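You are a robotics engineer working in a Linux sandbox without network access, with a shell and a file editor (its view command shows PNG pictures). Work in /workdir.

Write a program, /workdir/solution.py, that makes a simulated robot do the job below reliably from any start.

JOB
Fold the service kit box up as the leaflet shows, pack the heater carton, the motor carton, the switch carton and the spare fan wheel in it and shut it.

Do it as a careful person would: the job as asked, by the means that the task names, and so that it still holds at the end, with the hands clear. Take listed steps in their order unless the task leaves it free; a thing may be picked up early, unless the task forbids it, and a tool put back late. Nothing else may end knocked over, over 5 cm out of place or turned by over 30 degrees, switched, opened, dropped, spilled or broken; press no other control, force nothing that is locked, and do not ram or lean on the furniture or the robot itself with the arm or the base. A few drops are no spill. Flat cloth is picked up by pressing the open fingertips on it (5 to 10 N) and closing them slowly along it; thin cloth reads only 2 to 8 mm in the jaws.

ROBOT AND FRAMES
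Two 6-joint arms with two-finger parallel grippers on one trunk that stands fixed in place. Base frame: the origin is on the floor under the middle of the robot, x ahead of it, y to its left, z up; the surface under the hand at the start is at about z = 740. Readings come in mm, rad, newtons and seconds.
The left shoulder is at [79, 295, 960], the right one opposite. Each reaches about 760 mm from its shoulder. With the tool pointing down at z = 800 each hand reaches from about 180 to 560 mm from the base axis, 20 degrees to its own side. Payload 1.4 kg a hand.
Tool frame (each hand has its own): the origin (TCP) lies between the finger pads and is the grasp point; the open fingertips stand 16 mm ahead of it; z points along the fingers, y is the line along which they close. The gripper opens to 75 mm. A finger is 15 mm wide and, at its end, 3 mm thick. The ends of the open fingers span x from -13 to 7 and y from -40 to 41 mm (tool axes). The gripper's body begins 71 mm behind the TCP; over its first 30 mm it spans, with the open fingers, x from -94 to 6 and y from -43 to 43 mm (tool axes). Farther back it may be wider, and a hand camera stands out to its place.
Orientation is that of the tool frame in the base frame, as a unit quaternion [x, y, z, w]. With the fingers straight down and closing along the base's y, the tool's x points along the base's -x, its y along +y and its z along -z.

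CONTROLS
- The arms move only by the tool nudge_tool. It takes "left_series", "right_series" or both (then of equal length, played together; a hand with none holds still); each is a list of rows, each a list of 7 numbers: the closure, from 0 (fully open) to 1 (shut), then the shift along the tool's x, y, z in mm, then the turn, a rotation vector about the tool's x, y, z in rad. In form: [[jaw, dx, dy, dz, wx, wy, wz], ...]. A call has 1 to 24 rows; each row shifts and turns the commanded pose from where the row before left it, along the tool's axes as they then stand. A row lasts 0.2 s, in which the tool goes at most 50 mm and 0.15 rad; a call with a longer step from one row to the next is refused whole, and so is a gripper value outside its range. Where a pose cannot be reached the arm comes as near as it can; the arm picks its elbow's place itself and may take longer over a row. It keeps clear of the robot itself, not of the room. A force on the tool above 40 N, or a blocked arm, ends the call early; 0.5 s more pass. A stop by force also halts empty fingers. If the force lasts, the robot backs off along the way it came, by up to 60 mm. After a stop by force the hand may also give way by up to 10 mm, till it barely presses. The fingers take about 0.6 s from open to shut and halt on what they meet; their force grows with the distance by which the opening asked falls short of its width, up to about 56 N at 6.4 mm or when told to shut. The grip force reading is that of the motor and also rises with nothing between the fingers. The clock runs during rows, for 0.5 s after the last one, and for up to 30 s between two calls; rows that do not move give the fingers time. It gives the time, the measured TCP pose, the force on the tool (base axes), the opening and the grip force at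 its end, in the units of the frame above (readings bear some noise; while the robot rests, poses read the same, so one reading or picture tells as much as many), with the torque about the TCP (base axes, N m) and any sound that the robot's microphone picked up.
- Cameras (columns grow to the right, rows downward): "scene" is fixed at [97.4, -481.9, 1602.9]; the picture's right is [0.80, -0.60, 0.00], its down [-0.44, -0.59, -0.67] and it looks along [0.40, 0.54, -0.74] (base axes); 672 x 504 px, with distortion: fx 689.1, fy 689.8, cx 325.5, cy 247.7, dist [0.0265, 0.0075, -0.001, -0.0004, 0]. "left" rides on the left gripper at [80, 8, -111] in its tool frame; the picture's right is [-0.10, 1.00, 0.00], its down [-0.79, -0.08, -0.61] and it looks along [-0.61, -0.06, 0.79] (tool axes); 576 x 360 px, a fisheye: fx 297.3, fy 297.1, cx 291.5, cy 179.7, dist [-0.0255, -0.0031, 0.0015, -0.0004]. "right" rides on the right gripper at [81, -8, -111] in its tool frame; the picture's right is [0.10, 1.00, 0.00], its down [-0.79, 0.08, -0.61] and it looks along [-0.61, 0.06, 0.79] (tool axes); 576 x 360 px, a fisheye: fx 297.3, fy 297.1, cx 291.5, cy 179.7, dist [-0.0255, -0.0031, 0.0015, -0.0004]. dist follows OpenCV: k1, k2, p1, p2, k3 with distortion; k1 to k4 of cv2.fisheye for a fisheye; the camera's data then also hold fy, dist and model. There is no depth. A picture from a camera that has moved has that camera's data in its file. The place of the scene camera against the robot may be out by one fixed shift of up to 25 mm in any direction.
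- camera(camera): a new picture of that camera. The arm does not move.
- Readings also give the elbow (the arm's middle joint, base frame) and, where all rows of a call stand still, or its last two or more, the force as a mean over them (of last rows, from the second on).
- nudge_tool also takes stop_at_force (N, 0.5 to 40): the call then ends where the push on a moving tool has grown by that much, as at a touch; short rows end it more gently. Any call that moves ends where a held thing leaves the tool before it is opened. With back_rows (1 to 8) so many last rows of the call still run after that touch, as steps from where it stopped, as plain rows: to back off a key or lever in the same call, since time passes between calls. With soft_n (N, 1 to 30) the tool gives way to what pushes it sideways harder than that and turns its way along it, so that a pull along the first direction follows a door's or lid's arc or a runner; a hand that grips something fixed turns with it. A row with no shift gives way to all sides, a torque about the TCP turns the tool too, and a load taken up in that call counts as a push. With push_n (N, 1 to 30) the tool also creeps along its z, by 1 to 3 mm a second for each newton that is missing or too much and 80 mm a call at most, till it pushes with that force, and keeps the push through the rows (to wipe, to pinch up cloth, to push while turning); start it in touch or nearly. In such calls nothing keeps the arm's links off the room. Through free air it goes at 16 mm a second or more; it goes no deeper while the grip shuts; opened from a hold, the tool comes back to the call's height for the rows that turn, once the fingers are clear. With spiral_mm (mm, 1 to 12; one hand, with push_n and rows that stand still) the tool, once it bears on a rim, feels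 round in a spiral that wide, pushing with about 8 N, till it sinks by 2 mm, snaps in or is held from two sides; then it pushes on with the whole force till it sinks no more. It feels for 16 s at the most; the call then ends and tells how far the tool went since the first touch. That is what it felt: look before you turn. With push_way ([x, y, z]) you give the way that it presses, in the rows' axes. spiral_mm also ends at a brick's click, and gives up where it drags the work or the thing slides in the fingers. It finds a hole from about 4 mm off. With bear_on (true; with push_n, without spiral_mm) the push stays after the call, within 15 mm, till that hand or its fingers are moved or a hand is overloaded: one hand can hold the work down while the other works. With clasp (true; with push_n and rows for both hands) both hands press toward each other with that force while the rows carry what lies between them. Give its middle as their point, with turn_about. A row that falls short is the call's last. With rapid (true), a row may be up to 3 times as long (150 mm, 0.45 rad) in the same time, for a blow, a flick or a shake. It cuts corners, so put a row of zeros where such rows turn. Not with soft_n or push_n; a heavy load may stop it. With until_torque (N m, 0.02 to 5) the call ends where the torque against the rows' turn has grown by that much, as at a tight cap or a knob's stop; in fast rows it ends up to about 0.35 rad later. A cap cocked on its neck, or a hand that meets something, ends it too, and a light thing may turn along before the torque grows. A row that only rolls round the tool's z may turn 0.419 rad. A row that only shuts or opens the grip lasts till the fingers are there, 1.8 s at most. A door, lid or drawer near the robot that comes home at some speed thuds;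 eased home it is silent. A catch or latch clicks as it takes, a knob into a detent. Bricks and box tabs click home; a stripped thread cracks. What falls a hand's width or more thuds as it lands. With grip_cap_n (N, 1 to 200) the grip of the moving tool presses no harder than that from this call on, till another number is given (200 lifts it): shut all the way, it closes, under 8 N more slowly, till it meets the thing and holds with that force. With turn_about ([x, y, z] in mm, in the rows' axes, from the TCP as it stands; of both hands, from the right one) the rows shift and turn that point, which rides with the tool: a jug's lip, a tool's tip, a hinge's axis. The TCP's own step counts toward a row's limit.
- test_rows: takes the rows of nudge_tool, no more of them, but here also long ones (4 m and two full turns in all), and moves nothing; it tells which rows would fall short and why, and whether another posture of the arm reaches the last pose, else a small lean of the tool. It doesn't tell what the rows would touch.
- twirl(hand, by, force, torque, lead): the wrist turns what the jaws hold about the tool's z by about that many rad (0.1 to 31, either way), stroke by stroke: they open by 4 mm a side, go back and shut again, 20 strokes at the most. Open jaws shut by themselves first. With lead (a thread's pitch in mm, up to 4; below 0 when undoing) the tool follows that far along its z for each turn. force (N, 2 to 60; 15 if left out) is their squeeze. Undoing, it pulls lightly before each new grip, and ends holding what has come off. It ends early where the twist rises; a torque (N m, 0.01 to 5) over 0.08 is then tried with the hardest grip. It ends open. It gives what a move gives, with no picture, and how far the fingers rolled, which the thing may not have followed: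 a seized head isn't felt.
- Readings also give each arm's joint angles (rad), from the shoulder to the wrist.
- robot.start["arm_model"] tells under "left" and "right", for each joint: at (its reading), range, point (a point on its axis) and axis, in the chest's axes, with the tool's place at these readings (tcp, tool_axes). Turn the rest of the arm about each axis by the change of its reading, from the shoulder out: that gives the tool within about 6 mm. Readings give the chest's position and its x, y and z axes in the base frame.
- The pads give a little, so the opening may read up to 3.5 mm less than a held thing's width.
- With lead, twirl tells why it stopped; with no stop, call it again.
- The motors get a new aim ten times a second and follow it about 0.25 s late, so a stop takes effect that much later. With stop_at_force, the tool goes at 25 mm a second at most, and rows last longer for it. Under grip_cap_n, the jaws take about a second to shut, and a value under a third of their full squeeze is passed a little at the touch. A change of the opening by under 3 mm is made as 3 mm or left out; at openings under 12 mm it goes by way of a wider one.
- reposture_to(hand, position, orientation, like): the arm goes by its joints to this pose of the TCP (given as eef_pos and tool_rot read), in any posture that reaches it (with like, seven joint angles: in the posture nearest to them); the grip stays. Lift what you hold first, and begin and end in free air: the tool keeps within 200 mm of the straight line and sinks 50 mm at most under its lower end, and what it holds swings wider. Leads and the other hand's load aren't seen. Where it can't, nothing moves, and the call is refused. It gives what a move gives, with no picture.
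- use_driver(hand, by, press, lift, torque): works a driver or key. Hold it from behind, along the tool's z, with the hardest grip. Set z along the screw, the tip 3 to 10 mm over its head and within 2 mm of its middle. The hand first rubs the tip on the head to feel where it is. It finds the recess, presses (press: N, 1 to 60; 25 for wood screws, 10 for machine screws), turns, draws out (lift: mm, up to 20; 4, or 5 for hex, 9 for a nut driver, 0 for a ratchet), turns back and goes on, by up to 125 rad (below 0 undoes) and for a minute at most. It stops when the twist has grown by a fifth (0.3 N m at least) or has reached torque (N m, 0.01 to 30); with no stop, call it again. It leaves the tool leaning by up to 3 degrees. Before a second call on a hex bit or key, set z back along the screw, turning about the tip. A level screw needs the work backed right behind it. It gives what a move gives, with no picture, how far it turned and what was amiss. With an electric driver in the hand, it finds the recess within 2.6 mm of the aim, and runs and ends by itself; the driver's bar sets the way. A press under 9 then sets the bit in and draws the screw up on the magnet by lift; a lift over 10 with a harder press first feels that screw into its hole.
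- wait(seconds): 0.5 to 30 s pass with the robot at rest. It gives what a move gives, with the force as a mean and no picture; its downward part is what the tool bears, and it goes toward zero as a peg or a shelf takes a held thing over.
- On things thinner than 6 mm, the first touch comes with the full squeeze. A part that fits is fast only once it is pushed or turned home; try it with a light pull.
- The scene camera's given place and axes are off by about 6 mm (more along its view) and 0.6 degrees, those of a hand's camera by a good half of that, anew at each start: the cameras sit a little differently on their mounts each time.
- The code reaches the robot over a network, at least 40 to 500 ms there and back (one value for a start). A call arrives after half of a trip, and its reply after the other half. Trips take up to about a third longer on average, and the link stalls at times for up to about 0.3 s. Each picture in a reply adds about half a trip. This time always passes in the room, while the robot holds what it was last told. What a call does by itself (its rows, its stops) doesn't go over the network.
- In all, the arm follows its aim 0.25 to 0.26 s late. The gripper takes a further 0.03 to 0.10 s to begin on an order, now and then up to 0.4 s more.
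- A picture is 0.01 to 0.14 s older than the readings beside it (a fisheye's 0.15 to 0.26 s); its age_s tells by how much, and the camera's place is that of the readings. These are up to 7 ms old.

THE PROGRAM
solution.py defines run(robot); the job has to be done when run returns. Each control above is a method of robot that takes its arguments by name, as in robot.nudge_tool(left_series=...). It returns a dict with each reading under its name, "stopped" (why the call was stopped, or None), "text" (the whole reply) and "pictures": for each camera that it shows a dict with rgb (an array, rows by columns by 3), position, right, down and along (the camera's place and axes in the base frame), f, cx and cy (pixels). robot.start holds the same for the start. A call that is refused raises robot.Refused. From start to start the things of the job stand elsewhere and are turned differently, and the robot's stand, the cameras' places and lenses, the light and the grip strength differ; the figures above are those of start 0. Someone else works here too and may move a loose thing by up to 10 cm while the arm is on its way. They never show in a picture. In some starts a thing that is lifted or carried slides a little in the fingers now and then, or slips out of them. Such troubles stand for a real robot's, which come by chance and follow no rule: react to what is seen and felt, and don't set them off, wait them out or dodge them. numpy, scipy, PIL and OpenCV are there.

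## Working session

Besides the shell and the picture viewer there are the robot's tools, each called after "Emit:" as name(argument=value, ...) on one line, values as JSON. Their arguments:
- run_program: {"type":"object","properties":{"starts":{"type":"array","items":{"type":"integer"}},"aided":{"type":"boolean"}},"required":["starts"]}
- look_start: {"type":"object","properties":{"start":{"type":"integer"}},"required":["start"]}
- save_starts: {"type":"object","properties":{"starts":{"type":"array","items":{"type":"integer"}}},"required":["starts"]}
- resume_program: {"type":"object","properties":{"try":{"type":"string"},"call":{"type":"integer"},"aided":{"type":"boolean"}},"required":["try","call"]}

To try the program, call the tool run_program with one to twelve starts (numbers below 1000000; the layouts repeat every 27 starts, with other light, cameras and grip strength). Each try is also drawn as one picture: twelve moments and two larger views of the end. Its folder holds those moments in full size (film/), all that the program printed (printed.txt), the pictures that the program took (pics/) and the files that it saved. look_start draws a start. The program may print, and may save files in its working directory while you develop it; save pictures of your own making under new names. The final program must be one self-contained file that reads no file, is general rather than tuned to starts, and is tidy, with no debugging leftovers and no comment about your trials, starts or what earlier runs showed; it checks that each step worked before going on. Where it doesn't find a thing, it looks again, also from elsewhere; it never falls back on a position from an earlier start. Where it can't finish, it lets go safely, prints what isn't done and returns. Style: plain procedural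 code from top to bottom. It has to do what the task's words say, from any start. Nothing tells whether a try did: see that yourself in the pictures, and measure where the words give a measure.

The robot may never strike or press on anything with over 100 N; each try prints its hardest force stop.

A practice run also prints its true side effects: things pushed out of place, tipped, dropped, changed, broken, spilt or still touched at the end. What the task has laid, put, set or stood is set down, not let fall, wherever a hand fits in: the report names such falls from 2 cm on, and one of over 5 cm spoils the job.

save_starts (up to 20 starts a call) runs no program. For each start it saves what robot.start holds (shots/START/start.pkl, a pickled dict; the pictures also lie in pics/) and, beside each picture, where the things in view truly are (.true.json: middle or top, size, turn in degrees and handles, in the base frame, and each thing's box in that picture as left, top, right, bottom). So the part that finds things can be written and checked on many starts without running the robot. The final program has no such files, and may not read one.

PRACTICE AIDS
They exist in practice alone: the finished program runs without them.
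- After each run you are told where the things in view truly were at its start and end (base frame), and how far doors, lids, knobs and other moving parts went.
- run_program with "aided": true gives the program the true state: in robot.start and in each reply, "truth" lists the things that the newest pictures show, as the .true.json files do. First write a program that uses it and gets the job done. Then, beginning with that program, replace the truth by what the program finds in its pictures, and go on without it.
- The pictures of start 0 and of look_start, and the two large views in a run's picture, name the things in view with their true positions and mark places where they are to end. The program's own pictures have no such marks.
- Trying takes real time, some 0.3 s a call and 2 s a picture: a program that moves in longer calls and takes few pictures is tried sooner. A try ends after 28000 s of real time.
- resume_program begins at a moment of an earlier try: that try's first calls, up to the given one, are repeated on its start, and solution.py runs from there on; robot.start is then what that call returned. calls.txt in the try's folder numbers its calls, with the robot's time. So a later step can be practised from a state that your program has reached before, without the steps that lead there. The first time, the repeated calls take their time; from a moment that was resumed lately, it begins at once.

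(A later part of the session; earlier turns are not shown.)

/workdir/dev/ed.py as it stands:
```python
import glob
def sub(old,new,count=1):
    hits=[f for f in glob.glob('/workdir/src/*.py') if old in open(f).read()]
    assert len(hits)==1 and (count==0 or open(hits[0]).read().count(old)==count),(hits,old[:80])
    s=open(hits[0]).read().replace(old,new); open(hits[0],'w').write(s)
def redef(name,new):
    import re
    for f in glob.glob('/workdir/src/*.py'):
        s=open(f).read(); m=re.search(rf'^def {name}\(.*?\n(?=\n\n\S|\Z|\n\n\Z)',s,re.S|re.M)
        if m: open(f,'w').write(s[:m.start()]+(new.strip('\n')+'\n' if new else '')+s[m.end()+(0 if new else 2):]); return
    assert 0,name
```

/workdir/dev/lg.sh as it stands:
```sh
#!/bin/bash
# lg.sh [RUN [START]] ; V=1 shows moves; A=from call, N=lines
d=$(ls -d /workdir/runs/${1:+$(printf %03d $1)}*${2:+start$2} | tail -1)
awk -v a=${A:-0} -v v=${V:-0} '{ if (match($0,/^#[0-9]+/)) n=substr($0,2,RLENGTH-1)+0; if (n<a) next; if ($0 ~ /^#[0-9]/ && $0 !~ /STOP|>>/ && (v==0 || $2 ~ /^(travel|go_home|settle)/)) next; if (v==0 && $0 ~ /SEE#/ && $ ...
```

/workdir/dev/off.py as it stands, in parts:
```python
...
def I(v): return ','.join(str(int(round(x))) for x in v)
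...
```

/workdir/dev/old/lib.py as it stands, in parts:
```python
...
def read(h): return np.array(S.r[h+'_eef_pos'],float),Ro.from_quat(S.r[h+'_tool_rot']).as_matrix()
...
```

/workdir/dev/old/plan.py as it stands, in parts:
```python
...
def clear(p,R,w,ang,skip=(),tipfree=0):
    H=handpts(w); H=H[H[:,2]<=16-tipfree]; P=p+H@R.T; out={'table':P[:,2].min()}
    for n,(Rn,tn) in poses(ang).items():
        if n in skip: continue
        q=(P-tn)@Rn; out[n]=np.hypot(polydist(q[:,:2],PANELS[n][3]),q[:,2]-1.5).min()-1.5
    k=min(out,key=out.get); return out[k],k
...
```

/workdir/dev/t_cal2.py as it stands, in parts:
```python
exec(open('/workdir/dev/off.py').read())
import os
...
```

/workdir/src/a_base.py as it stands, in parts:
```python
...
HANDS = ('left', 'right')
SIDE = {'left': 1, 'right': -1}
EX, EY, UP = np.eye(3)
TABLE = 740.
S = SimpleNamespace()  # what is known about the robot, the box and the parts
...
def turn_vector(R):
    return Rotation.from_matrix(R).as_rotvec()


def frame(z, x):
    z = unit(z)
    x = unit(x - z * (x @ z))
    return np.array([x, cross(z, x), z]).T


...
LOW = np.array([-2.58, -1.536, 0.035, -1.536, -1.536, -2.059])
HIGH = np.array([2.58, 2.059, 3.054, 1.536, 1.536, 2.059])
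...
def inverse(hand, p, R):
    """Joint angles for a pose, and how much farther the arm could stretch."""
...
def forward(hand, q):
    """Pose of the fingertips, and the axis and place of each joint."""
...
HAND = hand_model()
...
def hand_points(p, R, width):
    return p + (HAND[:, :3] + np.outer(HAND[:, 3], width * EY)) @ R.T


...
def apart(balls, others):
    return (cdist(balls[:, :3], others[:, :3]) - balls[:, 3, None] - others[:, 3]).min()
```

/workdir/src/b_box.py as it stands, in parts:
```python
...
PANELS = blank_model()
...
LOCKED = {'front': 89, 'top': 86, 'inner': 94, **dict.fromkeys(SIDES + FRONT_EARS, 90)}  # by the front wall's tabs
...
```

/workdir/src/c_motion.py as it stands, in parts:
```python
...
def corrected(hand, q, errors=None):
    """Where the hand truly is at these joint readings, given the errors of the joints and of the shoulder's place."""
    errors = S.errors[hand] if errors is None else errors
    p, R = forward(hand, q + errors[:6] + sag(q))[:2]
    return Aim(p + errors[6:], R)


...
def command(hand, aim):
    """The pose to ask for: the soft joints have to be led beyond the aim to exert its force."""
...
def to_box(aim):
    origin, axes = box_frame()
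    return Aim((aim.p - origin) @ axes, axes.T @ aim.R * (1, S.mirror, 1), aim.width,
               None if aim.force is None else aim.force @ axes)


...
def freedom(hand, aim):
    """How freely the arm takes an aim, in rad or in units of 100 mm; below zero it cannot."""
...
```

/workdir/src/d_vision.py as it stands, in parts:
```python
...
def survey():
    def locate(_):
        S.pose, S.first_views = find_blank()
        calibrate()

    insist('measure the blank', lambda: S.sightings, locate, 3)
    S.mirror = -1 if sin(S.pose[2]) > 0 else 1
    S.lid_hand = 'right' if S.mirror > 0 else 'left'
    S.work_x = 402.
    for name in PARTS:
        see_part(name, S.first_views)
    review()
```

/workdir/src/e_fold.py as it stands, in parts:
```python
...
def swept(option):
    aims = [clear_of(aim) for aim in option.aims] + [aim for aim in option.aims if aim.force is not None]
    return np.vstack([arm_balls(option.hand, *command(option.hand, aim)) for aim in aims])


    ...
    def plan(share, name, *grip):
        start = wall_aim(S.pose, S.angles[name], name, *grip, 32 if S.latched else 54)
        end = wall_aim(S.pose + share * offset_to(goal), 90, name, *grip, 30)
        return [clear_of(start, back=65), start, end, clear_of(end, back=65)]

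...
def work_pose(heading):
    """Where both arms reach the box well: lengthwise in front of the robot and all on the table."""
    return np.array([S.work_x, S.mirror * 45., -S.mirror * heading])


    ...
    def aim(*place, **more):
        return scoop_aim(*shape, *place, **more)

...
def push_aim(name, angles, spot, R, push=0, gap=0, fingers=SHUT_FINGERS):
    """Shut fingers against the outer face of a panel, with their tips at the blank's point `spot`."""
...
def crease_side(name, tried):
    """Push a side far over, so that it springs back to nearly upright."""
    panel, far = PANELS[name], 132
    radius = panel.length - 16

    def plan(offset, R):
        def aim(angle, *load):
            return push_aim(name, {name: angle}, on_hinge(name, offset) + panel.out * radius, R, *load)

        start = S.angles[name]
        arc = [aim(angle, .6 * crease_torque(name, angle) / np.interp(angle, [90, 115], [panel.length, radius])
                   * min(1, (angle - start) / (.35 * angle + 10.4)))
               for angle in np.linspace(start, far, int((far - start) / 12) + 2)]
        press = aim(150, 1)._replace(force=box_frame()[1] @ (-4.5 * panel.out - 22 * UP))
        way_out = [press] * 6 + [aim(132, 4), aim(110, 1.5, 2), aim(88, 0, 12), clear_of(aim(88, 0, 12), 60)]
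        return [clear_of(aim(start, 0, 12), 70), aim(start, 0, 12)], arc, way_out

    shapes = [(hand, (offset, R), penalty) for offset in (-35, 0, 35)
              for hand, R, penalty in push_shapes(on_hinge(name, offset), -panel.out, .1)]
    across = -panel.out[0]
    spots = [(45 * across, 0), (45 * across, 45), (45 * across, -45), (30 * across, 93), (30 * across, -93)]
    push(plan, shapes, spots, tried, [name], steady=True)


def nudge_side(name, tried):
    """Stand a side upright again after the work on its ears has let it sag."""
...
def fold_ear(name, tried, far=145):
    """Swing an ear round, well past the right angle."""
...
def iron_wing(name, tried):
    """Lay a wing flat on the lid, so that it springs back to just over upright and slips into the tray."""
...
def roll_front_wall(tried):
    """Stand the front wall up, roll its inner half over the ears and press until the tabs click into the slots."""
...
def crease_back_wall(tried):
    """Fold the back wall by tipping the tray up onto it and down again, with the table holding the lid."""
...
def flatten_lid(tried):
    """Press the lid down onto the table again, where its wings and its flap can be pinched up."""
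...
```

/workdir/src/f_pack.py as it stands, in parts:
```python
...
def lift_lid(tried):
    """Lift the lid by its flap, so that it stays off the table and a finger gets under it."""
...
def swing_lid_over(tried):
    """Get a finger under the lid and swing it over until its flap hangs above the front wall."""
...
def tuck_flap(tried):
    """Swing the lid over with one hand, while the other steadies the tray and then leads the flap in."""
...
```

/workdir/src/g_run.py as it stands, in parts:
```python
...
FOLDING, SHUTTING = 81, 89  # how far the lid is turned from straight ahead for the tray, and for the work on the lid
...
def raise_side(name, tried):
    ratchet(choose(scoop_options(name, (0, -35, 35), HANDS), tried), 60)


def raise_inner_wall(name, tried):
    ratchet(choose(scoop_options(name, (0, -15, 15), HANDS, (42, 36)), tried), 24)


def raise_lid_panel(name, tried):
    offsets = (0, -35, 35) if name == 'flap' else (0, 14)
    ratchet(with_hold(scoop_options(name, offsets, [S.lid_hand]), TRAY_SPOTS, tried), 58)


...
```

```bash
cd /workdir; cat src/f_pack.py
```

```text
# ---------------------------------------------------------------- moving the parts

def grips(name):
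    """Ways to take a part: height of the TCP over its foot and tool axes in its frame, width, penalty."""
    length, width, height = S.sizes[name]
    for heading in range(0, 360, 30 if name == WHEEL else 180 if length > 60 else 90):
        lengthwise = heading % 180 == 90
        for pitch in range(-60, 61, 15):
            R = turn(UP, heading) @ turn(EY, pitch) @ frame(-UP, EX)
            lowest = min((R @ [x, 0, TIP])[2] for x in (-7, 5))
            yield (max(.35 * height - 2, 4) - lowest, R), length if lengthwise else width, abs(pitch) / 300 + .03 * lengthwise


def grip_aim(pose, grip, width):
    R = turn(UP, pose[3]) @ grip[1]
    return Aim(pose[:3] + UP * grip[0] + TIP * R[:, 2], R, min(75, width))


def carry_options(name, goals, packing=False):
    """`goals` are poses with a penalty each. In the tray there is room for the fingers only along its y."""
    pose, candidates = S.parts[name], []
    for hand, (grip, width, penalty) in itertools.product(HANDS, grips(name)):
        take = grip_aim(pose, grip, width + (12 if in_tray(pose[None, :3]) else 30))
        if freedom(hand, take) > .06 and card_gap(hand_points(*take[:3])) > 0:
            for goal, cost in goals:
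                put = grip_aim(goal, grip, width + (6 if packing else 20))
                if not packing or abs(to_box(put).R[1, 1]) > .9:
                    candidates.append((hand, [clear_of(take, 45, 35), take, clear_of(put, 80), put], penalty + cost,
                                       (grip, width, goal)))
    return ranked(candidates, list(PARTS) * packing + [name, 'floor'], gap=1 if packing else None)


def set_down(hand):
    """Lower what the hand carries until it rests on what is below, and let go."""
    here, held = actual(hand), S.carried[1]
    S.carried = None
    if opening(hand) > 10:
        drop = (here.p + held @ here.R.T)[:, 2].min() - TABLE
        go(hand, [clear_of(here, -drop)], step=6)
        set_jaws(hand, opening(hand) + 10)


def take_up(name, option):
    """Close in on a part, looking at it on the way, and grip it gently."""
    hand, grip, take, lead = option.hand, option.shape[0], option.aims[1], 0
    travel(hand, option.aims[0])
    for up, back, allowed in ((18, 14, 20), (0, 0, 8)):
        if not see_part(name, [snap(hand)]):
            raise Trouble(f'the {name} is no longer there')
        planned, take = take, grip_aim(S.parts[name], grip, take.width)
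        if np.linalg.norm(take.p - planned.p) > allowed or freedom(hand, take) < 0:
            raise Trouble(f'the {name} has been moved')
        lead = follow(hand, [clear_of(take, up, back)], lead, step=10)
    set_jaws(hand, 0, 6, grip_cap_n=12)
    S.carried = hand, (part_points(name, S.parts.pop(name)) - take.p) @ take.R


def carry(name, option, packing=False):
    hand, (grip, width, goal) = option.hand, option.shape

    def check_grip():
        if abs(opening(hand) - width + 1.5) > 6:
            raise Trouble(f'the {name} is not in the fingers')

    take_up(name, option)
    check_grip()
    go(hand, [clear_of(actual(hand), 25, 10, 0)], step=10)
    check_grip()
    put = grip_aim(goal, grip, 0)
    travel(hand, clear_of(put, 62 if packing else 25, width=None), step=20)
    check_grip()
    if packing:
        held = actual(hand).p - put.p + goal[:3]
        merit, seen, _ = sight_part(name, [snap(hand)], held[2])
        slide = (seen[:3] - held) * (merit > .3) if merit else 0
        put = put._replace(p=put.p - np.clip(slide, -15, 15))
    trace(hand, [clear_of(put, height) for height in (45, 15, 0)[not packing:]], step=8)
    check_grip()
    S.carried, S.parts[name] = None, goal
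    set_jaws(hand, width + (6 if packing else 20))
    go(hand, [clear_of(S.aim[hand], 10, 15), clear_of(S.aim[hand], 55, 25)], step=10)
    see_part(name, [snap(hand)])
    finish(hand)


def rake(name, tried):
    """Draw a part nearer that is beyond the grip's reach, with the shut fingers hooked over its far edge."""
    def plan(hand, lean, roll):
        pose, half = S.parts[name], np.array(S.sizes[name]) / 2
        out = unit((pose[:3] - shoulder(hand)) * (1, 1, 0))
        edge = pose[:3] + out / abs(out @ turn(UP, pose[3]) / half).max() + UP * 2 * half[2]
        hook = Aim(edge + 9 * out - UP, pointing(hand, edge, lean, 0, roll), 0, -3 * UP)
        drawn = hook._replace(p=hook.p - 80 * out)
        return [clear_of(hook, 50, 35, 75), clear_of(hook, 16), hook, drawn, clear_of(drawn, 50)]

    shapes = itertools.product(HANDS, range(35, 71, 5), (90, -90))
    _, hand, aims, shape = choose(ranked(((shape[0], plan(*shape), shape[1] / 300, shape) for shape in shapes),
                                         [name], gap=10), tried // 2)
    travel(hand, aims[0])
    before = S.parts[name]
    if not see_part(name, [snap(hand)]) or np.linalg.norm((S.parts[name] - before)[:2]) > 30:
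        raise Trouble(f'the {name} has been moved')
    aims = plan(*shape)
    lead = trace(hand, [aims[0]._replace(width=0), aims[1]], step=10)
    follow(hand, aims[2:], lead * (1, 1, 0), step=6)
    S.parts[name][:2] += (aims[3].p - aims[2].p)[:2]
    go(hand, [clear_of(aims[4], back=35, width=75)])
    see_part(name, [snap(hand)])
    finish(hand)


def gap_to_blank(points):
    """Distance on the table from all that the flat blank covers on its way to the working place."""
    way = offset_to(work_pose(FOLDING))
    gaps = []
    for share in np.linspace(0, 1, 6):
        origin, axes = box_frame(S.pose + way * share)
        gaps += [outside(((points - origin) @ axes)[:, :2], panel.outline).min() for panel in PANELS.values()]
    return min(gaps)


def park(name, tried):
    """Set a part down on a free piece of the table beside the box, where it is easy to take again."""
    goals = []
    for x, y, heading in itertools.product(range(380, 601, 55), range(-450, 451, 50), range(0, 180, 45)):
        goal = np.array([x, y, TABLE, heading])
        points = part_points(name, goal)
        if abs(y) > 200 and table_is_free(points) and part_gap(points, [name]) > 38 and gap_to_blank(points) > 55:
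            cost = np.linalg.norm(goal[:2] - S.parts[name][:2]) / 3000 + abs(wrap(heading, 180)) / 900 + abs(x - 470) / 1500
            goals += [(goal, cost), (goal + (0, 0, 0, 180), cost)]
    options = carry_options(name, sorted(goals, key=lambda goal: goal[1])[:80])
    if not options and S.parts[name][0] > 560:
        rake(name, tried)
    else:
        carry(name, choose(options, tried // 2))


def handle(task, name, done, act):
    """Work on a part until the task is done, and look for it whenever it is lost from sight."""
    insist(task, lambda: name in S.parts and done(part_points(name, S.parts[name])),
           lambda tried: act(name, tried) if name in S.parts else find_part(name), 9)


def clear_table():
    for name in PARTS:
        handle(f'move the {name} out of the way', name, lambda points: gap_to_blank(points) > 40, park)


def in_tray(points, margin=0):
    """Whether points lie within the tray, clear of where the wings and the flap come down."""
    origin, axes = box_frame()
    x, y, _ = ((points - origin) @ axes).T
    return S.latched and abs(x).max() < 78 - margin and -50 + margin < y.min() and y.max() < 64 - margin


def free_places(name):
    """Poses on the tray's floor with room for a part and for the fingertips beside it, the best first."""
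    length, width, _ = S.sizes[name]
    places = []
    for x, y, heading in itertools.product(range(-60, 61, 4), range(-32, 49, 4), (0, 90)):
        pose = np.r_[in_box([x, y, CARD], np.eye(3)).p, S.pose[2] - 90 + heading]
        points, span = part_points(name, pose), (length if heading else width) / 2 + 7
        fingers = [in_box([x + along, y + across, 15], np.eye(3)).p for along in (-8, 8) for across in (-span, span)]
        gap = part_gap(np.vstack([points, fingers]), [name])
        if in_tray(points, 6) and gap > 1 and span < 38:
            away = np.subtract((x, y, heading), PARTS[name].place) * (1, 1, .3)
            places.append((np.linalg.norm(away) - 2.5 * min(gap, 7), pose))
    return [pose for _, pose in sorted(places, key=lambda place: place[0])]


def pack(name, tried):
    """Carry a part into the tray, or, if no grip suits both places, to where it can be gripped anew."""
    for place in free_places(name)[:12:3]:
        goals = [(place + (0, 0, 0, more), 0) for more in range(0, 360, 30 if name == WHEEL else 180)]
        options = carry_options(name, goals, packing=True)
        if options and options[0].score > -.1:
            return carry(name, choose(options), packing=True)
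    park(name, tried)


# ---------------------------------------------------------------- shutting the lid

def leaning(lean, side):
    """Fingers down, closing along the box's y, and leaning toward the lid."""
    return turn(EX, lean) @ turn(EY, side) @ frame(-UP, EX)


def fork_aim(side, width):
    """Open fingers astride the front wall: they keep the tray from sliding and tipping."""
    return in_box([0, -64.5, 38], leaning(30, side), width)


def horn_aim(side, y, height, push=0):
    """Shut fingers as a shoehorn that bends the flap in and leads it past the front wall."""
    R = leaning(24, side)
    p = np.array([0, y - 2.5, height - (SHUT_FINGERS @ R[2]).min()])
    return in_box(p, R, 0, EY * push if push else None, p + [0, -3, 18])


def flap_aim(R0, back, lid, flap, width):
    axes, shift = folded(bent({'back': back, 'lid': lid, 'flap': flap}))['flap']
    return in_box(shift + axes @ [0, 268, CARD / 2], axes @ turn(EX, -90) @ R0, width)


def lid_aim(side, back, lid, lean, reach=50, load=1, more=0, gap=0, stop=0):
    """One fingertip on the lid, `reach` from its crease; the other finger behind the back wall."""
    R, across = leaning(-lean, side), turn(EX, -lean) @ EY
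    push = load * (380 * np.radians(lid - .6 * max(0, lid - 25) + 7) + more) / reach + .01
    p, _, _, force, _ = to_box(push_aim('lid', {'back': back, 'lid': lid}, (0, 118 + reach), R, push, gap,
                                        one_finger(R, across)))
    behind = np.array([0, sin(back), -cos(back)])
    width = np.clip((2.5 - (p - PANELS['back'].hinge) @ behind) / (across @ behind), 45, 72)
    return in_box(p + across * width / 2, R, width, force - EY * stop, p + across * width * stop / (push + stop))


def lift_lid(tried):
    """Lift the lid by its flap, so that it stays off the table and a finger gets under it."""
    def plan(R0):
        start = flap_aim(R0, S.angles['back'], S.angles['lid'], S.angles['flap'] + 5, 40)
        return [clear_of(start, back=60), start, flap_aim(R0, 52, 16, 40, 3)]

    _, hand, aims, R0 = choose(ranked((S.lid_hand, plan(R0), abs(lean) / 200, R0) for lean in range(-24, 25, 8)
                                      for R0 in (upright('flap', lean, 1), upright('flap', lean, -1))), tried // 2)
    travel(hand, aims[0])
    look(hand, ['flap'])
    go(hand, plan(R0)[:2], step=12)
    set_jaws(hand, 0, 5, grip_cap_n=40)
    if not 1 < opening(hand) < 8:
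        raise Trouble('the flap is not between the fingers')
    go(hand, [flap_aim(R0, *angles, 0) for angles in ((15, 4, 58), (30, 9, 52), (42, 13, 46), (52, 16, 40))],
       step=12, spin=.1)
    free = flap_aim(R0, 18, 7, 52, 34)
    go(hand, [flap_aim(R0, 38, 12, 50, 0), free._replace(width=0), free, free, clear_of(free, back=60)], step=12, spin=.1)
    S.angles.update(back=20, lid=5)
    look(hand, ['back', 'flap'])


# Back wall, lid, lean of the hand and its reach along the lid, on the way over the tray.
LID_WAY = ((32, 11, 50, 105), (48, 16, 48, 85), (54, 19, 44, 50), (66, 24, 42, 50), (78, 31, 40, 50),
           (87, 40, 40, 50), (89, 52, 38, 50), (89, 61, 36, 50))
# Place and push of the shoehorn, and the lid's angle, as the flap goes in.
TUCK_WAY = ((-72, 70, 1, 65), (-60, 70, 3, 65), (-50, 70, 5, 65), (-49, 68, 5.5, 66), (-49, 57, 5.5, 73), (-49, 46, 5, 79))


def swing_lid_over(tried):
    """Get a finger under the lid and swing it over until its flap hangs above the front wall."""
    def plan(side):
        back, lid = S.angles['back'], S.angles['lid']
        way = [lid_aim(side, max(back, angles[0]), max(lid, angles[1]), *angles[2:])
               for angles in LID_WAY if angles[0] > back + 5]
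        touch = lid_aim(side, back, lid, np.interp(back + lid, [40, 90], [52, 44]),
                        np.interp(back + lid, [40, 90], [112, 70]), load=0)
        start = Aim(touch.p + box_frame()[1] @ EY * 40, touch.R, touch.width)
        return [clear_of(start, 110), start, touch] + way

    _, hand, aims, side = choose(ranked((S.lid_hand, plan(side), abs(side) / 200, side)
                                        for side in (-20, -10, 0, 10, 20)), tried // 2)
    travel(hand, aims[0])
    go(hand, aims[1:2], step=12, grip_cap_n=200)
    go(hand, aims[2:5], step=8)
    for aim in aims[5:]:
        go(hand, [aim] * 2, step=8)
    S.angles.update(back=88, lid=61)
    return side


def tuck_flap(tried):
    """Swing the lid over with one hand, while the other steadies the tray and then leads the flap in."""
    front, back = other(S.lid_hand), S.lid_hand
    _, _, aims, side = choose(ranked(
        (front, [clear_of(fork_aim(side, 45), back=70), fork_aim(side, 45), horn_aim(side, -125, 80),
                 horn_aim(side, -49, 46, 5)], abs(side) / 200, side) for side in (-20, -10, 0, 10, 20)))
    travel(front, aims[0])
    look(front)
    go(front, [fork_aim(side, 45)], step=10)
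    trace(front, [fork_aim(side, 21)] * 2, step=8)
    if S.angles['back'] + S.angles['lid'] < 18:
        lift_lid(tried)
    lid_side = swing_lid_over(tried)
    go(front, [clear_of(S.aim[front], width=30), clear_of(S.aim[front], back=25, width=30), horn_aim(side, -125, 80)], step=8)
    go(back, [lid_aim(lid_side, 88, 65, 34)] * 2, step=8)
    S.angles.update(lid=66, flap=55)
    look(front)
    lead = follow(front, [horn_aim(side, -100, 70)], gain=.7, step=8)
    for y, height, push, lid in TUCK_WAY:
        horn = horn_aim(side, y, height, push)
        move({front: [horn._replace(p=horn.p + lead)] * 2,
              back: [lid_aim(lid_side, 88, lid, 34, more=12 * (lid - 65), stop=push / 3)] * 2}, step=6)
        lead = lead + .6 * (horn.p - actual(front).p)
    move({front: [horn_aim(side, -54, 48, 2), horn_aim(side, -62, 62), horn_aim(side, -110, 80)],
          back: [lid_aim(lid_side, 88, 80, 32, more=200)] * 3}, step=6)
    press_lid(lid_side)


def press_lid(side):
    away = lid_aim(side, 89, 90, 28, load=0, gap=30)
    go(S.lid_hand, [lid_aim(side, 89, 88, 28, more=200)] * 3, step=6)
    go(S.lid_hand, [lid_aim(side, 89, 90, 28, load=0), away, clear_of(away, 60)], step=6)
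    S.angles.update(back=88, lid=90, flap=86)
    go_home(S.lid_hand)
    review(['back', 'lid'])


def shut_lid(tried):
    if S.angles['back'] + S.angles['lid'] < 155:
        return tuck_flap(tried)
    touch = lid_aim(0, S.angles['back'], S.angles['lid'], 30, load=0)
    travel(S.lid_hand, clear_of(touch, 80))
    go(S.lid_hand, [touch], step=8)
    press_lid(0)


def is_shut():
    return S.angles['back'] > 80 and S.angles['back'] + S.angles['lid'] > 172
```

```bash
cd /workdir; cat > /tmp/e1.py <<'E'
exec(open('/workdir/dev/ed.py').read())
sub("    def plan(offset, R):\n        def aim(angle, *load):\n            return push_aim(name, {name: angle}, on_hinge","    def plan(offset, R, weight):\n        def aim(angle, *load):\n            return push_aim(name, {name: angle}, on_hinge")
sub("(-4.5 * panel.out - 22 * UP))","(-.2 * panel.out - UP) * weight)")
sub('''    shapes = [(hand, (offset, R), penalty) for offset in (-35, 0, 35)
              for hand, R''','''    shapes = [(hand, (offset, R, weight), penalty + (22 - weight) / 50) for offset in (-35, 0, 35) for weight in (22, 17)
              for hand, R''')
sub("np.array([S.work_x, S.mirror * 45., -S.mirror * heading])","np.array([400, S.mirror * 45., -S.mirror * heading])")
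sub("    S.work_x = 402.\n","")
E
python3 /tmp/e1.py; cat > dev/t_plan.py <<'E'
# planning margins of every action over random arm errors and box poses
exec(open('/workdir/dev/off.py').read())
import os
exec(os.environ.get('PATCH',''))
class Done(Exception): pass
got=[]
def passable(*o):
    got.append((min(min(freedom(x.hand,a) for a in x.aims) for x in o),o[-1].score,apart(swept(o[0]._replace(aims=o[0].aims[1:])),swept(o[1])) if len(o)>1 else 99)); raise Done
A0=dict.fromkeys(PANELS,0.)
st=lambda base,**k:{**base,**{n.replace('_',' '):v for n,v in k.items()}}
A1=st(A0,far_side=65); A1b=st(A0,near_side=65); A2=st(A0,near_side=63,far_side=65,inner=25); A3=st(A2,near_side=79); A4=st(A3,far_side=79)
A5=st(A4,near_back_ear=82,near_side=70); A6=st(A5,far_back_ear=82,far_side=70); A7=st(A6,near_front_ear=82,near_side=66); A8=st(A7,far_front_ear=82,far_side=67)
A9=st(A8,near_side=80,far_side=80); A10={**A9,**LOCKED}; A11=st(A10,near_back_ear=90,far_back_ear=90); A12=st(A11,back=35); A13=st(A11,back=6)
A14=st(A13,near_wing=62); A15=st(A14,far_wing=62); A16=st(A15,flap=60); A17=st(A16,near_wing=98); A18=st(A17,far_wing=98)
F,T=FOLDING,SHUTTING
ACT={'inner':(A1,F,18,lambda:raise_inner_wall('inner',0)),'raiseN':(st(A1,inner=25),F,18,lambda:raise_side('near side',0)),'raiseF':(st(A1b,inner=25),F,18,lambda:raise_side('far side',0)),
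 'creaseN':(A2,F,22,lambda:crease_side('near side',0)),'creaseF':(A3,F,22,lambda:crease_side('far side',0)),
 'NBE':(A4,F,22,lambda:fold_ear('near back ear',0)),'FBE':(A5,F,22,lambda:fold_ear('far back ear',0)),'NFE':(A6,F,22,lambda:fold_ear('near front ear',0)),'FFE':(A7,F,22,lambda:fold_ear('far front ear',0)),
 'nudgeN':(A8,F,22,lambda:nudge_side('near side',0)),'nudgeF':(A8,F,22,lambda:nudge_side('far side',0)),'roll':(A9,F,22,lambda:roll_front_wall(0)),
 'NBE2':(A10,T,12,lambda:fold_ear('near back ear',0,172)),'FBE2':(A10,T,12,lambda:fold_ear('far back ear',0,172)),'back':(A11,T,14,lambda:crease_back_wall(0)),'flat':(A12,T,20,lambda:flatten_lid(0)),
 'NW':(A13,T,12,lambda:raise_lid_panel('near wing',0)),'FW':(A14,T,14,lambda:raise_lid_panel('far wing',0)),'flap':(A15,T,16,lambda:raise_lid_panel('flap',0)),
 'ironN':(A16,T,15,lambda:iron_wing('near wing',0)),'ironF':(A17,T,15,lambda:iron_wing('far wing',0)),'fork':(A18,T,25,lambda:tuck_flap(0)),'lift':(A18,T,25,lambda:lift_lid(0)),'swing':(st(A18,back=20,lid=5),T,25,lambda:swing_lid_over(0))}
names=sys.argv[2].split(',') if sys.argv[2:] else ACT
for n in names:
    ang,head,tol,act=ACT[n]; rng=np.random.default_rng(1); R=[]; fails=[]; t=time.time()
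    for k in range(int(sys.argv[1])):
        S.mirror=(1,-1)[k%2]; S.lid_hand='right' if S.mirror>0 else 'left'; S.angles=dict(ang); S.latched=ang['top']>50
        for h in HANDS:
            e=np.r_[rng.normal(0,1,6)*[.009,.008,.008,.045,.04,.045],0,0,0]; p,Rr=np.array([300,330*SIDE[h],914]),frame(-UP,-EX)
            e[6:]=(p-corrected(h,inverse(h,p,Rr)[0],e).p)*(1,1,0)+(0,0,-2); S.errors[h]=e
        d=rng.uniform(-1,1,3)*tol*(1,1,1/3); S.pose=work_pose(head)+d; got.clear()
        try: act()
        except Done: R.append(got[0])
        except Trouble: R.append((-1,-1,0))
        if R[-1][0]<.04 or R[-1][2]<12: fails.append(f'[m{S.mirror} {I(d)}: {R[-1][0]:.2f} {R[-1][2]:.0f}]')
    R=np.array(R); print(n,'free',np.percentile(R[:,0],[0,10,50]).round(2),'score',np.percentile(R[:,1],[0,10,50]).round(2),'gap',np.percentile(R[:,2],[0,10,50]).round(),f'{(time.time()-t)/len(R):.1f}s',*fails[:5],flush=True)
E
(timeout 560 python3 dev/t_plan.py 14 inner,raiseN,raiseF,creaseN,creaseF,NBE,FBE,NFE,FFE,nudgeN,nudgeF,roll > /tmp/p1.txt 2>&1 & timeout 560 python3 dev/t_plan.py 14 NBE2,FBE2,back,flat,NW,FW,flap,ironN,ironF,fork,lift,swing > /tmp/p2.txt 2>&1; wait); cat /tmp/p1.txt /tmp/p2.txt
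```

```text
inner free [0.22 0.29 0.31] score [0.16 0.22 0.23] gap [99. 99. 99.] 0.2s
raiseN free [0.1  0.15 0.23] score [0.05 0.09 0.15] gap [99. 99. 99.] 0.3s
raiseF free [-1.    0.03  0.24] score [-1.   -0.01  0.22] gap [ 0. 99. 99.] 0.3s [m-1 -8,-12,6: 0.00 99] [m1 17,10,3: -1.00 0]
creaseN free [0.19 0.25 0.31] score [0.12 0.15 0.2 ] gap [30. 33. 40.] 4.3s
creaseF free [-1.    0.12  0.21] score [-1.   -0.1   0.03] gap [ 0. 38. 64.] 3.5s [m1 21,12,4: -1.00 0]
NBE free [0.33 0.35 0.37] score [0.25 0.26 0.27] gap [54. 58. 64.] 1.8s
FBE free [0.26 0.28 0.31] score [0.18 0.18 0.18] gap [34. 42. 57.] 1.6s
NFE free [0.15 0.18 0.3 ] score [0.01 0.12 0.24] gap [56. 64. 71.] 1.7s
FFE free [0.27 0.28 0.32] score [0.24 0.25 0.3 ] gap [40. 41. 52.] 1.2s
nudgeN free [0.18 0.22 0.3 ] score [0.14 0.2  0.3 ] gap [45. 51. 65.] 1.4s
nudgeF free [0.26 0.27 0.34] score [0.24 0.24 0.24] gap [42. 48. 67.] 1.0s
roll free [0.07 0.08 0.14] score [0.2 0.2 0.2] gap [10. 15. 26.] 0.6s [m1 1,-8,-2: 0.14 10]
NBE2 free [0.08 0.28 0.36] score [0.12 0.12 0.13] gap [ 8. 12. 24.] 1.4s [m1 -4,7,-2: 0.37 11] [m1 1,-5,-1: 0.43 8]
FBE2 free [0.11 0.14 0.19] score [0.03 0.07 0.11] gap [16. 16. 20.] 1.4s
back free [-1.    0.    0.03] score [-1.   -0.08 -0.02] gap [ 0. 99. 99.] 0.0s [m1 -5,8,-2: 0.01 99] [m-1 -6,-10,4: -1.00 0] [m-1 -9,-3,-2: 0.01 99] [m-1 -2,5,0: 0.01 99] [m1 13,8,3: 0.03 99]
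flat free [0.05 0.08 0.23] score [0.03 0.14 0.16] gap [ 3.  6. 11.] 0.5s [m1 4,-10,5: 0.43 11] [m-1 14,15,0: 0.14 7] [m1 16,-3,1: 0.09 10] [m-1 -13,-5,-2: 0.42 3] [m1 15,5,4: 0.10 9]
NW free [0.18 0.19 0.27] score [0.13 0.14 0.16] gap [40. 43. 66.] 0.6s
FW free [0.11 0.12 0.18] score [0.04 0.09 0.17] gap [30. 42. 50.] 0.6s
flap free [0.25 0.26 0.39] score [0.18 0.24 0.24] gap [38. 41. 55.] 0.5s
ironN free [0.02 0.03 0.13] score [-0.07 -0.01  0.05] gap [64. 66. 70.] 1.5s [m-1 -10,-4,-2: 0.02 75] [m-1 -2,5,0: 0.04 75] [m1 1,-6,-1: 0.03 70]
ironF free [0.01 0.02 0.1 ] score [-0.11 -0.09 -0.  ] gap [ 9. 12. 22.] 1.4s [m1 11,4,3: 0.01 18] [m-1 -2,5,0: 0.03 9] [m1 14,8,3: 0.02 11] [m1 1,-6,-1: 0.01 17]
fork free [0.44 0.55 0.69] score [0.3 0.3 0.3] gap [99. 99. 99.] 0.0s
lift free [0.27 0.29 0.39] score [0.15 0.18 0.18] gap [99. 99. 99.] 0.0s
swing free [0.3  0.34 0.43] score [0.25 0.25 0.25] gap [99. 99. 99.] 0.0s
```

```bash
cd /workdir; cat > dev/t_why.py <<'E'
# t_why.py action dx,dy,dh ... : the best options of an action and what limits them
src=open('/workdir/dev/t_plan.py').read().split('names=sys.argv')[0]; exec(src)
def why(hand,aim):
    sent=command(hand,aim); m={'table':(hand_points(aim.p,aim.R,aim.width or 0)[HAND[:,2]<-61,2].min()-TABLE)/100}
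    if aim.force is not None: m['lead']=1.25-np.linalg.norm(sent[0]-aim.p)/100; m['twist']=3*(.36-np.linalg.norm(turn_vector(sent[1]@aim.R.T)))
    for t,(p,R) in zip('sa',[sent]+[aim[:2]]*(aim.force is not None)):
        q,st=inverse(hand,p,R); m[t+'str']=st/100; pts=hand_points(p,R,40); trunk=np.interp(pts[:,2],[850,930],[178,150])-25*(HAND[:,0]>55)
        m[t+'trunk']=(pts[:,0]-trunk).min()/150; m[t+'wrist']=(forward(hand,q)[3][3:,0].min()-165)/200
        for j in range(6): m[f'{t}j{j+1}']=min(q[j]-LOW[j],HIGH[j]-q[j])
    k=min(m,key=m.get); return f'{k}={m[k]:.2f}'
def passable(*o):
    x=o[-1]; print('  ',x.hand[0],f'{x.score:.2f}',[v for v in (x.shape if isinstance(x.shape,tuple) else ()) if np.isscalar(v)],I(to_box(x.aims[1]).R[:,2]*100),*[why(x.hand,a) for a in x.aims],
      f'gap {apart(swept(o[0]._replace(aims=o[0].aims[1:])),swept(o[1])):.0f} hold {o[0].score:.2f} {o[0].shape}' if len(o)>1 else ''); raise Done
for n in sys.argv[1].split(','):
  ang,head,tol,act=ACT[n]; S.angles=dict(ang); S.latched=ang['top']>50
  for d in sys.argv[2:]:
    S.pose=work_pose(head)+eval(d); print(n,d,end='')
    try: act()
    except Done: pass
    except Trouble as t: print('  ',t)
E
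python3 dev/t_why.py back,ironN,ironF,flat 0,0,0 -20,0,0 20,0,0 0,-25,0 0,25,0 0,50,0 0,0,8 0,0,-8 | cut -c1-190
```

```text
back 0,0,0   r -0.02 [0] -28,0,-96 sstr=0.16 sstr=0.17 twist=0.70 aj4=0.01 
back -20,0,0   r -0.01 [0] -14,0,-99 sstr=0.01 sstr=0.07 strunk=0.73 aj4=0.07 
back 20,0,0   r 0.02 [0] -28,0,-96 sstr=0.05 sstr=0.05 twist=0.70 aj4=0.08 
back 0,-25,0   r 0.05 [0] -14,0,-99 sstr=0.07 sstr=0.13 twist=0.80 aj4=0.17 
back 0,25,0   no arm gets there
back 0,50,0   no arm gets there
back 0,0,8   r 0.15 [0] -28,0,-96 sstr=0.26 sstr=0.26 twist=0.73 aj4=0.18 
back 0,0,-8   no arm gets there
ironN 0,0,0   r 0.00 [0, 0, 0, 32] -9,0,-100 strunk=0.06 strunk=0.00 aj4=0.42 aj4=0.18 aj4=0.20 gap 77 hold 0.27 ((0, -35), (10, 20, 55))
ironN -20,0,0   r 0.00 [0, -20, 105, 44] 16,-34,-93 strunk=0.25 strunk=0.21 aj4=0.37 aj4=0.17 aj4=0.19 gap 67 hold 0.27 ((0, -35), (10, 20, 55))
ironN 20,0,0   r 0.09 [0, 0, 0, 32] -9,0,-100 strunk=0.20 strunk=0.14 aj4=0.36 aj4=0.09 aj4=0.12 gap 79 hold 0.27 ((0, -35), (10, 20, 55))
ironN 0,-25,0   r 0.00 [0, 0, 0, 32] -9,0,-100 strunk=0.06 strunk=0.00 aj4=0.44 aj4=0.21 aj4=0.23 gap 64 hold 0.29 ((0, -35), (10, 0, -55))
ironN 0,25,0   r 0.00 [0, 0, 0, 32] -9,0,-100 strunk=0.06 strunk=0.00 aj4=0.40 aj4=0.15 aj4=0.17 gap 77 hold 0.27 ((0, -35), (10, 20, 55))
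ironN 0,50,0   r 0.00 [0, 0, 0, 32] -9,0,-100 strunk=0.06 strunk=0.00 aj4=0.37 aj4=0.11 aj4=0.14 gap 78 hold 0.27 ((0, -35), (10, 20, 55))
ironN 0,0,8   r 0.13 [0, 0, 0, 24] -9,0,-100 strunk=0.24 strunk=0.18 aj4=0.45 aj4=0.25 aj4=0.27 gap 64 hold 0.29 ((0, -35), (10, 0, -55))
ironN 0,0,-8   r 0.08 [14, -10, 105, 44] 17,-17,-97 strunk=0.22 strunk=0.20 aj4=0.39 aj4=0.20 aj4=0.22 gap 57 hold 0.27 ((0, -35), (10, 20, 55))
ironF 0,0,0   r 0.12 [0, 0, -105, 44] -17,0,-98 sstr=0.39 sstr=0.58 twist=0.54 twist=0.19 table=0.45 gap 33 hold 0.26 ((-40, -35), (10, 20, 55))
ironF -20,0,0   r 0.15 [0, 0, -105, 44] -17,0,-98 sstr=0.56 table=0.60 twist=0.55 twist=0.22 table=0.45 gap 32 hold 0.26 ((-40, -35), (10, 20, 55))
ironF 20,0,0   r 0.09 [0, 0, -105, 44] -17,0,-98 sstr=0.21 sstr=0.40 twist=0.53 twist=0.16 table=0.45 gap 33 hold 0.26 ((-40, -35), (10, 20, 55))
ironF 0,-25,0   r 0.11 [14, -10, -90, 44] -17,17,-97 sstr=0.49 table=0.49 table=0.45 twist=0.23 table=0.31 gap 26 hold 0.26 ((-40, -35), (10, 20, 55))
ironF 0,25,0   r 0.13 [14, 0, -105, 50] -17,0,-98 sstr=0.34 sstr=0.53 table=0.53 twist=0.16 table=0.35 gap 56 hold 0.24 ((0, -35), (25, 0, -55))
ironF 0,50,0   r 0.15 [14, 0, -105, 50] -17,0,-98 sstr=0.23 sstr=0.42 table=0.53 twist=0.18 table=0.35 gap 52 hold 0.25 ((0, -35), (25, 0, -55))
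ironF 0,0,8   r 0.03 [14, -10, -90, 50] -17,17,-97 sstr=0.18 sstr=0.33 table=0.39 twist=0.11 table=0.22 gap 22 hold 0.28 ((-40, -35), (10, 0, -55))
ironF 0,0,-8   r 0.23 [14, 0, -105, 50] -17,0,-98 sj4=0.67 table=0.60 table=0.53 twist=0.26 table=0.35 gap 48 hold 0.26 ((-40, -35), (10, 20, 55))
flat 0,0,0   r 0.16 [] -30,12,-95 sj4=0.67 strunk=0.71 strunk=0.61 strunk=0.52 strunk=0.67 gap 11 hold 0.18 ((-40, -35), (25, 0, -55))
flat -20,0,0   r 0.16 [] -30,11,-95 sj4=0.69 strunk=0.57 strunk=0.47 strunk=0.39 strunk=0.53 gap 11 hold 0.20 ((-40, -35), (25, 0, -55))
flat 20,0,0   r 0.16 [] -30,13,-95 sj4=0.63 strunk=0.84 table=0.72 strunk=0.66 table=0.67 gap 11 hold 0.17 ((-40, -35), (25, 0, -55))
flat 0,-25,0   r 0.22 [] -12,23,-97 sj4=0.36 sj4=0.69 table=0.70 table=0.66 table=0.66 gap -2 hold 0.28 ((40, -35), (10, 0, -55))
flat 0,25,0   r 0.16 [] -31,10,-95 sj4=0.64 strunk=0.70 strunk=0.60 strunk=0.52 strunk=0.66 gap 11 hold 0.20 ((-40, -35), (25, 0, -55))
flat 0,50,0   r 0.16 [] -31,9,-95 sj4=0.60 strunk=0.69 strunk=0.59 strunk=0.51 strunk=0.66 gap 11 hold 0.26 ((-40, -35), (10, 20, 55))
flat 0,0,8   r 0.20 [] -9,24,-97 sj4=0.28 sj4=0.61 aj4=0.69 table=0.66 table=0.66 gap 5 hold 0.28 ((40, -35), (10, 0, -55))
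flat 0,0,-8   r 0.16 [] -32,7,-95 sj4=0.69 strunk=0.57 strunk=0.47 strunk=0.39 strunk=0.54 gap 10 hold 0.26 ((-40, -35), (10, 20, 55))
```

```bash
cd /workdir; V=1 A=668 N=40 W=190 X="SEE#|review" dev/lg.sh 101 0
```

```text
#673 with_hold<with_hold l:-2,-34,20 e-2,1,4 F2,-1,3
#674 with_hold<with_hold l:1,-36,3 e1,-1,-1 F0,0,19
   OPT push<iron_wing right 0.03 0 0 0 32 z-9,0,-100 x100,0,-9 27 hold 0,-35
#678 push<iron_wing r:144,195,5 e9,-1,16 F0,0,0 o0 g38 |  >> right hand out of reach, approached as far as the arm can: row 7 (row 7: the arm would meet the robot's body; short by 11.0 mm an
   TROUBLE a pose was out of reach
#679 withdraw<back_off r:149,197,91 e2,2,-3 F-1,1,-1 o0 g39
#683 withdraw<back_off l:11,-34,87 e0,-3,-4 F-4,3,-3
=== fold the near wing try 1 (call 690, step 7)
#694 with_hold<with_hold l:-1,-34,19 e-1,1,3 F-2,1,1
#695 with_hold<with_hold l:2,-35,3 e2,0,-2 F1,0,20
   OPT push<iron_wing right -0.03 0 0 0 24 z-9,0,-100 x100,0,-9 24 hold 0,-35
#699 push<iron_wing r:147,195,6 e10,-1,20 F0,0,0 |  >> right hand out of reach, approached as far as the arm can: row 6 (row 6: the arm would meet the robot's body; short by 8.0 mm and 0.0 r
   TROUBLE a pose was out of reach
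#700 withdraw<back_off r:153,197,92 e3,2,-4 F-4,-2,-2
#704 withdraw<back_off l:12,-34,87 e1,-4,-4 F-4,2,-1
=== fold the near wing try 2 (call 711, step 7)
   no: right hand would fall short: row 8 (row 8: the arm would meet the robot's body; short by 10.0 mm and 0.0 rad; 
   no: right hand would fall short: row 8 (row 8: the arm would meet the robot's body; short by 10.0 mm and 0.0 rad; 
#718 with_hold<with_hold l:0,-34,19 e0,1,2 F2,-2,2 o0 g37
#719 with_hold<with_hold l:1,-35,3 e1,0,-1 F2,-1,18 o0 g37
   OPT push<iron_wing right -0.07 14 0 30 32 z-9,0,-100 x86,50,-8 29 hold 0,-35
#723 push<iron_wing r:140,212,-9 e6,2,0 F4,1,3 | NW=68
#724 push<iron_wing r:116,210,9 e-2,0,1 F3,1,1 | NW=84
#725 push<iron_wing r:85,208,20 e-12,-2,-3 F5,0,1 | NW=123
#726 push<iron_wing r:61,207,16 e-19,-3,-7 F7,0,5 | NW=145
#727 push<iron_wing r:57,208,5 e-8,-2,-8 F6,-1,13 | NW=172
#728 push<iron_wing r:57,207,5 e-2,-3,-2 F0,-2,13
#729 push<iron_wing r:57,207,5 e-2,-3,-2 F3,1,14
#730 push<iron_wing r:120,206,97 e2,0,-2 F1,0,0 | NW=99
#734 finish<push l:2,-35,75 e2,-2,-5 F0,0,-1 o0 g37
=== fold the far wing try 0 (call 741, step 7)
#744 with_hold<with_hold l:-40,-33,19 e0,2,2 F1,-1,1
#745 with_hold<with_hold l:-37,-35,2 e3,0,-2 F2,1,20
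   OPT push<iron_wing right 0.17 14 -10 -105 50 z-17,17,-97 x28,95,12 32 hold -40,-35
#749 push<iron_wing r:-132,209,-1 e-5,-1,5 F-8,-3,0
#750 push<iron_wing r:-109,212,6 e4,2,-3 F-5,-1,0 | FW=84
#751 push<iron_wing r:-78,213,9 e15,3,-12 F-5,-1,0 | lid=-2 FW=125
#752 push<iron_wing r:-66,213,8 e10,3,-11 F-6,-1,2 | FW=142
#753 push<iron_wing r:-55,211,-1 e9,1,-13 F-5,1,9 | lid=-0 FW=172
#754 push<iron_wing r:-56,211,-1 e3,1,-8 F-1,2,11
```

```bash
cd /workdir; python3 dev/t_why.py NBE2,FBE2,back,flat,NW,FW,flap,ironN,ironF 0,0,8 8,-15,4 10,-25,8 | cut -c1-190
```

```text
NBE2 0,0,8   r 0.15 [] -33,-24,-91 sj6=0.57 sj6=0.54 aj6=0.46 aj6=0.41 sj6=0.45 gap 32 hold 0.25 ((0, 0), (10, -20, 55))
NBE2 8,-15,4   r 0.14 [] -32,-26,-91 sj6=0.58 sj6=0.55 sj6=0.47 aj6=0.41 sj6=0.45 gap 32 hold 0.25 ((0, 0), (10, -20, 55))
NBE2 10,-25,8   r 0.15 [] -34,-22,-91 sj6=0.57 sj6=0.54 aj6=0.46 aj6=0.40 sj6=0.44 gap 34 hold 0.25 ((0, 0), (10, -20, 55))
FBE2 0,0,8   r 0.07 [] 11,-23,-97 sj4=0.30 sstr=0.47 sstr=0.33 sstr=0.15 sstr=0.27 gap 22 hold 0.10 ((45, np.float64(-35.0)), (10, 20, 55))
FBE2 8,-15,4   r 0.10 [] -25,-39,-89 sj6=0.53 sj6=0.51 sj6=0.42 sj6=0.41 sj6=0.42 gap 18 hold 0.25 ((0, 0), (10, -20, 55))
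FBE2 10,-25,8   r 0.13 [] 10,-24,-97 sj4=0.32 sj6=0.49 sstr=0.40 sstr=0.20 sstr=0.33 gap 26 hold 0.16 ((45, np.float64(-35.0)), (10, 20, 55))
back 0,0,8   r 0.15 [0] -28,0,-96 sstr=0.26 sstr=0.26 twist=0.73 aj4=0.18 
back 8,-15,4   r 0.09 [0] -28,0,-96 sstr=0.28 sstr=0.28 twist=0.72 aj4=0.12 
back 10,-25,8   r 0.18 [0] -28,0,-96 sstr=0.40 sstr=0.39 twist=0.74 aj5=0.21 
flat 0,0,8   r 0.20 [] -9,24,-97 sj4=0.28 sj4=0.61 aj4=0.69 table=0.66 table=0.66 gap 5 hold 0.28 ((40, -35), (10, 0, -55))
flat 8,-15,4   r 0.22 [] -10,24,-97 sj4=0.31 sj4=0.64 table=0.70 table=0.66 table=0.66 gap 6 hold 0.28 ((40, -35), (10, 0, -55))
flat 10,-25,8   r 0.16 [] -27,18,-95 sj4=0.64 strunk=0.92 table=0.72 table=0.67 table=0.67 gap 9 hold 0.28 ((40, -35), (10, 0, -55))
NW 0,0,8   r 0.13 [36] -5,-21,-98 sj6=0.45 twist=0.34 aj4=0.26 gap 65 hold 0.28 ((-40, -35), (10, 0, -55))
NW 8,-15,4   r 0.17 [36] -5,-21,-98 sj6=0.46 twist=0.35 aj4=0.30 gap 78 hold 0.29 ((0, -35), (10, 0, -55))
NW 10,-25,8   r 0.09 [36] -5,-21,-98 sj6=0.54 twist=0.37 aj4=0.22 gap 68 hold 0.28 ((-40, -35), (10, 0, -55))
FW 0,0,8   r 0.17 [36] 5,-21,-98 sstr=0.35 astr=0.31 twist=0.31 gap 73 hold 0.29 ((0, -35), (10, 0, -55))
FW 8,-15,4   r 0.22 [42] 5,-10,-99 sstr=0.34 astr=0.32 twist=0.29 gap 60 hold 0.28 ((40, -35), (10, 0, -55))
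FW 10,-25,8   r 0.17 [42] 5,-10,-99 sstr=0.28 astr=0.24 twist=0.24 gap 72 hold 0.27 ((0, -35), (10, 20, 55))
flap 0,0,8   r 0.23 [42] -10,-5,-99 sj4=0.62 lead=0.64 table=0.39 gap 57 hold 0.28 ((40, -35), (10, 0, -55))
flap 8,-15,4   r 0.23 [42] -10,-5,-99 sj4=0.66 lead=0.67 table=0.39 gap 56 hold 0.28 ((40, -35), (10, 0, -55))
flap 10,-25,8   r 0.23 [42] -10,-5,-99 sj4=0.61 lead=0.64 table=0.39 gap 57 hold 0.28 ((40, -35), (10, 0, -55))
ironN 0,0,8   r 0.13 [0, 0, 0, 24] -9,0,-100 strunk=0.24 strunk=0.18 aj4=0.45 aj4=0.25 aj4=0.27 gap 64 hold 0.29 ((0, -35), (10, 0, -55))
ironN 8,-15,4   r 0.09 [0, 0, 0, 24] -9,0,-100 strunk=0.20 strunk=0.14 aj4=0.49 aj4=0.31 aj4=0.32 gap 65 hold 0.29 ((0, -35), (10, 0, -55))
ironN 10,-25,8   r 0.19 [0, 0, 0, 24] -9,0,-100 strunk=0.31 strunk=0.25 aj4=0.45 aj4=0.24 aj4=0.26 gap 78 hold 0.27 ((0, -35), (10, 20, 55))
ironF 0,0,8   r 0.03 [14, -10, -90, 50] -17,17,-97 sstr=0.18 sstr=0.33 table=0.39 twist=0.11 table=0.22 gap 22 hold 0.28 ((-40, -35), (10, 0, -55))
ironF 8,-15,4   r 0.06 [14, -10, -90, 50] -17,17,-97 sstr=0.28 sstr=0.42 table=0.39 twist=0.14 table=0.22 gap 23 hold 0.28 ((-40, -35), (10, 0, -55))
ironF 10,-25,8   r -0.01 [14, -10, -90, 50] -17,17,-97 sstr=0.20 sstr=0.35 table=0.39 twist=0.07 table=0.22 gap 21 hold 0.28 ((-40, -35), (10, 0, -55))
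```

```bash
cd /workdir; cat > dev/t_grid.py <<'E'
src=open('/workdir/dev/t_plan.py').read().split('names=sys.argv')[0]; exec(src)
for n in sys.argv[1].split(','):
    ang,head,tol,act=ACT[n]; S.angles=dict(ang); S.latched=ang['top']>50; s=f'{n:8}'
    for h in eval(sys.argv[2]):
        for y in (20,50):
            for x in (378,398,418):
                S.pose=np.array([x,y,-h],float); got.clear()
                try: act()
                except Done: s+=f'{100*min(got[0][1],got[0][0]):3.0f}'+('!' if got[0][2]<14 else ' ')
                except Trouble: s+=' -- '
            s+=' '
        s+='|'
    print(s,flush=True)
E
(python3 dev/t_grid.py raiseN,raiseF,creaseF,NFE,FBE,roll 75,82,89 > /tmp/p1.txt 2>&1 & python3 dev/t_grid.py NBE2,FBE2,back,flat,NW,FW,ironN,ironF 75,82,89,97 > /tmp/p2.txt 2>&1; wait); cat /tmp/p1.txt /tmp/p2.txt
```

```text
raiseN   12  19  23   14  18  22  |  7  12  17    8  14  18  |  4  11  15    8  12  17  |
raiseF   28  27  26   30  28  27  | 28  27  22   30  27  23  | 27  21  12   28  27  18  |
creaseF  17  14   7   21  14  14  | 14  12  -2   14  13   6  | 12  -1 -18   13  11  -6  |
NFE      -9   8  21   -5  11  24  |  4  18  25    8  25  26  | 17  26  27   23  27  27  |
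FBE      24  24  18   24  18  18  | 24  24  24   24  24  18  | 30  24  24   24  24  24  |
roll     14  14  14   14  14  14  | 14  14  14    8  14  14  | 13  11  14   10  14! 14  |
NBE2     16  14  14    7  14  14  |  6  15  15   12  14  15  |  9  13  14    6  13! 13! |  2!  9! 10!   8! 11! 11! |
FBE2     22! 15  14   13  12  14  | 22  13   8   22   7  10  | 22  10  10    9  14   2  |  4  14  14    6  14   9! |
back     15  17  19   16  15  18  | 16  14  19    5  12   7  |  7   7   4   --  -3  -1  | --  -7  --   --  --  --  |
flat     16! 11! 14!  22! 14! 16! | 16! 16! 16!  22! 21! 14! | 22! 22! 16!  16! 16! 16! | 12! 16! 16!  11! 16! 16! |
NW       10   3  -5    8   1  -8  | 19  15   8   18  15   8  | 14  20  18   14  17  15  |  7  14  18    7  12  19  |
FW       21   8  --   17  -1  --  | 25  24  15   25  20  10  | 28  27  29   28  28  26  | 28  28  28   28  28  28  |
ironN    14  14   3   13   9  -5  |  1   9  17    1   9  13  |  1  -7  12    1  -7   9  |  4   8   4    4   8   6  |
ironF    -1  -6! --   -2  -5  --  |  5   6  -1    8   5  -3  | 12  12   9   15  12  10  | 24  21  18   25  24  21  |
```

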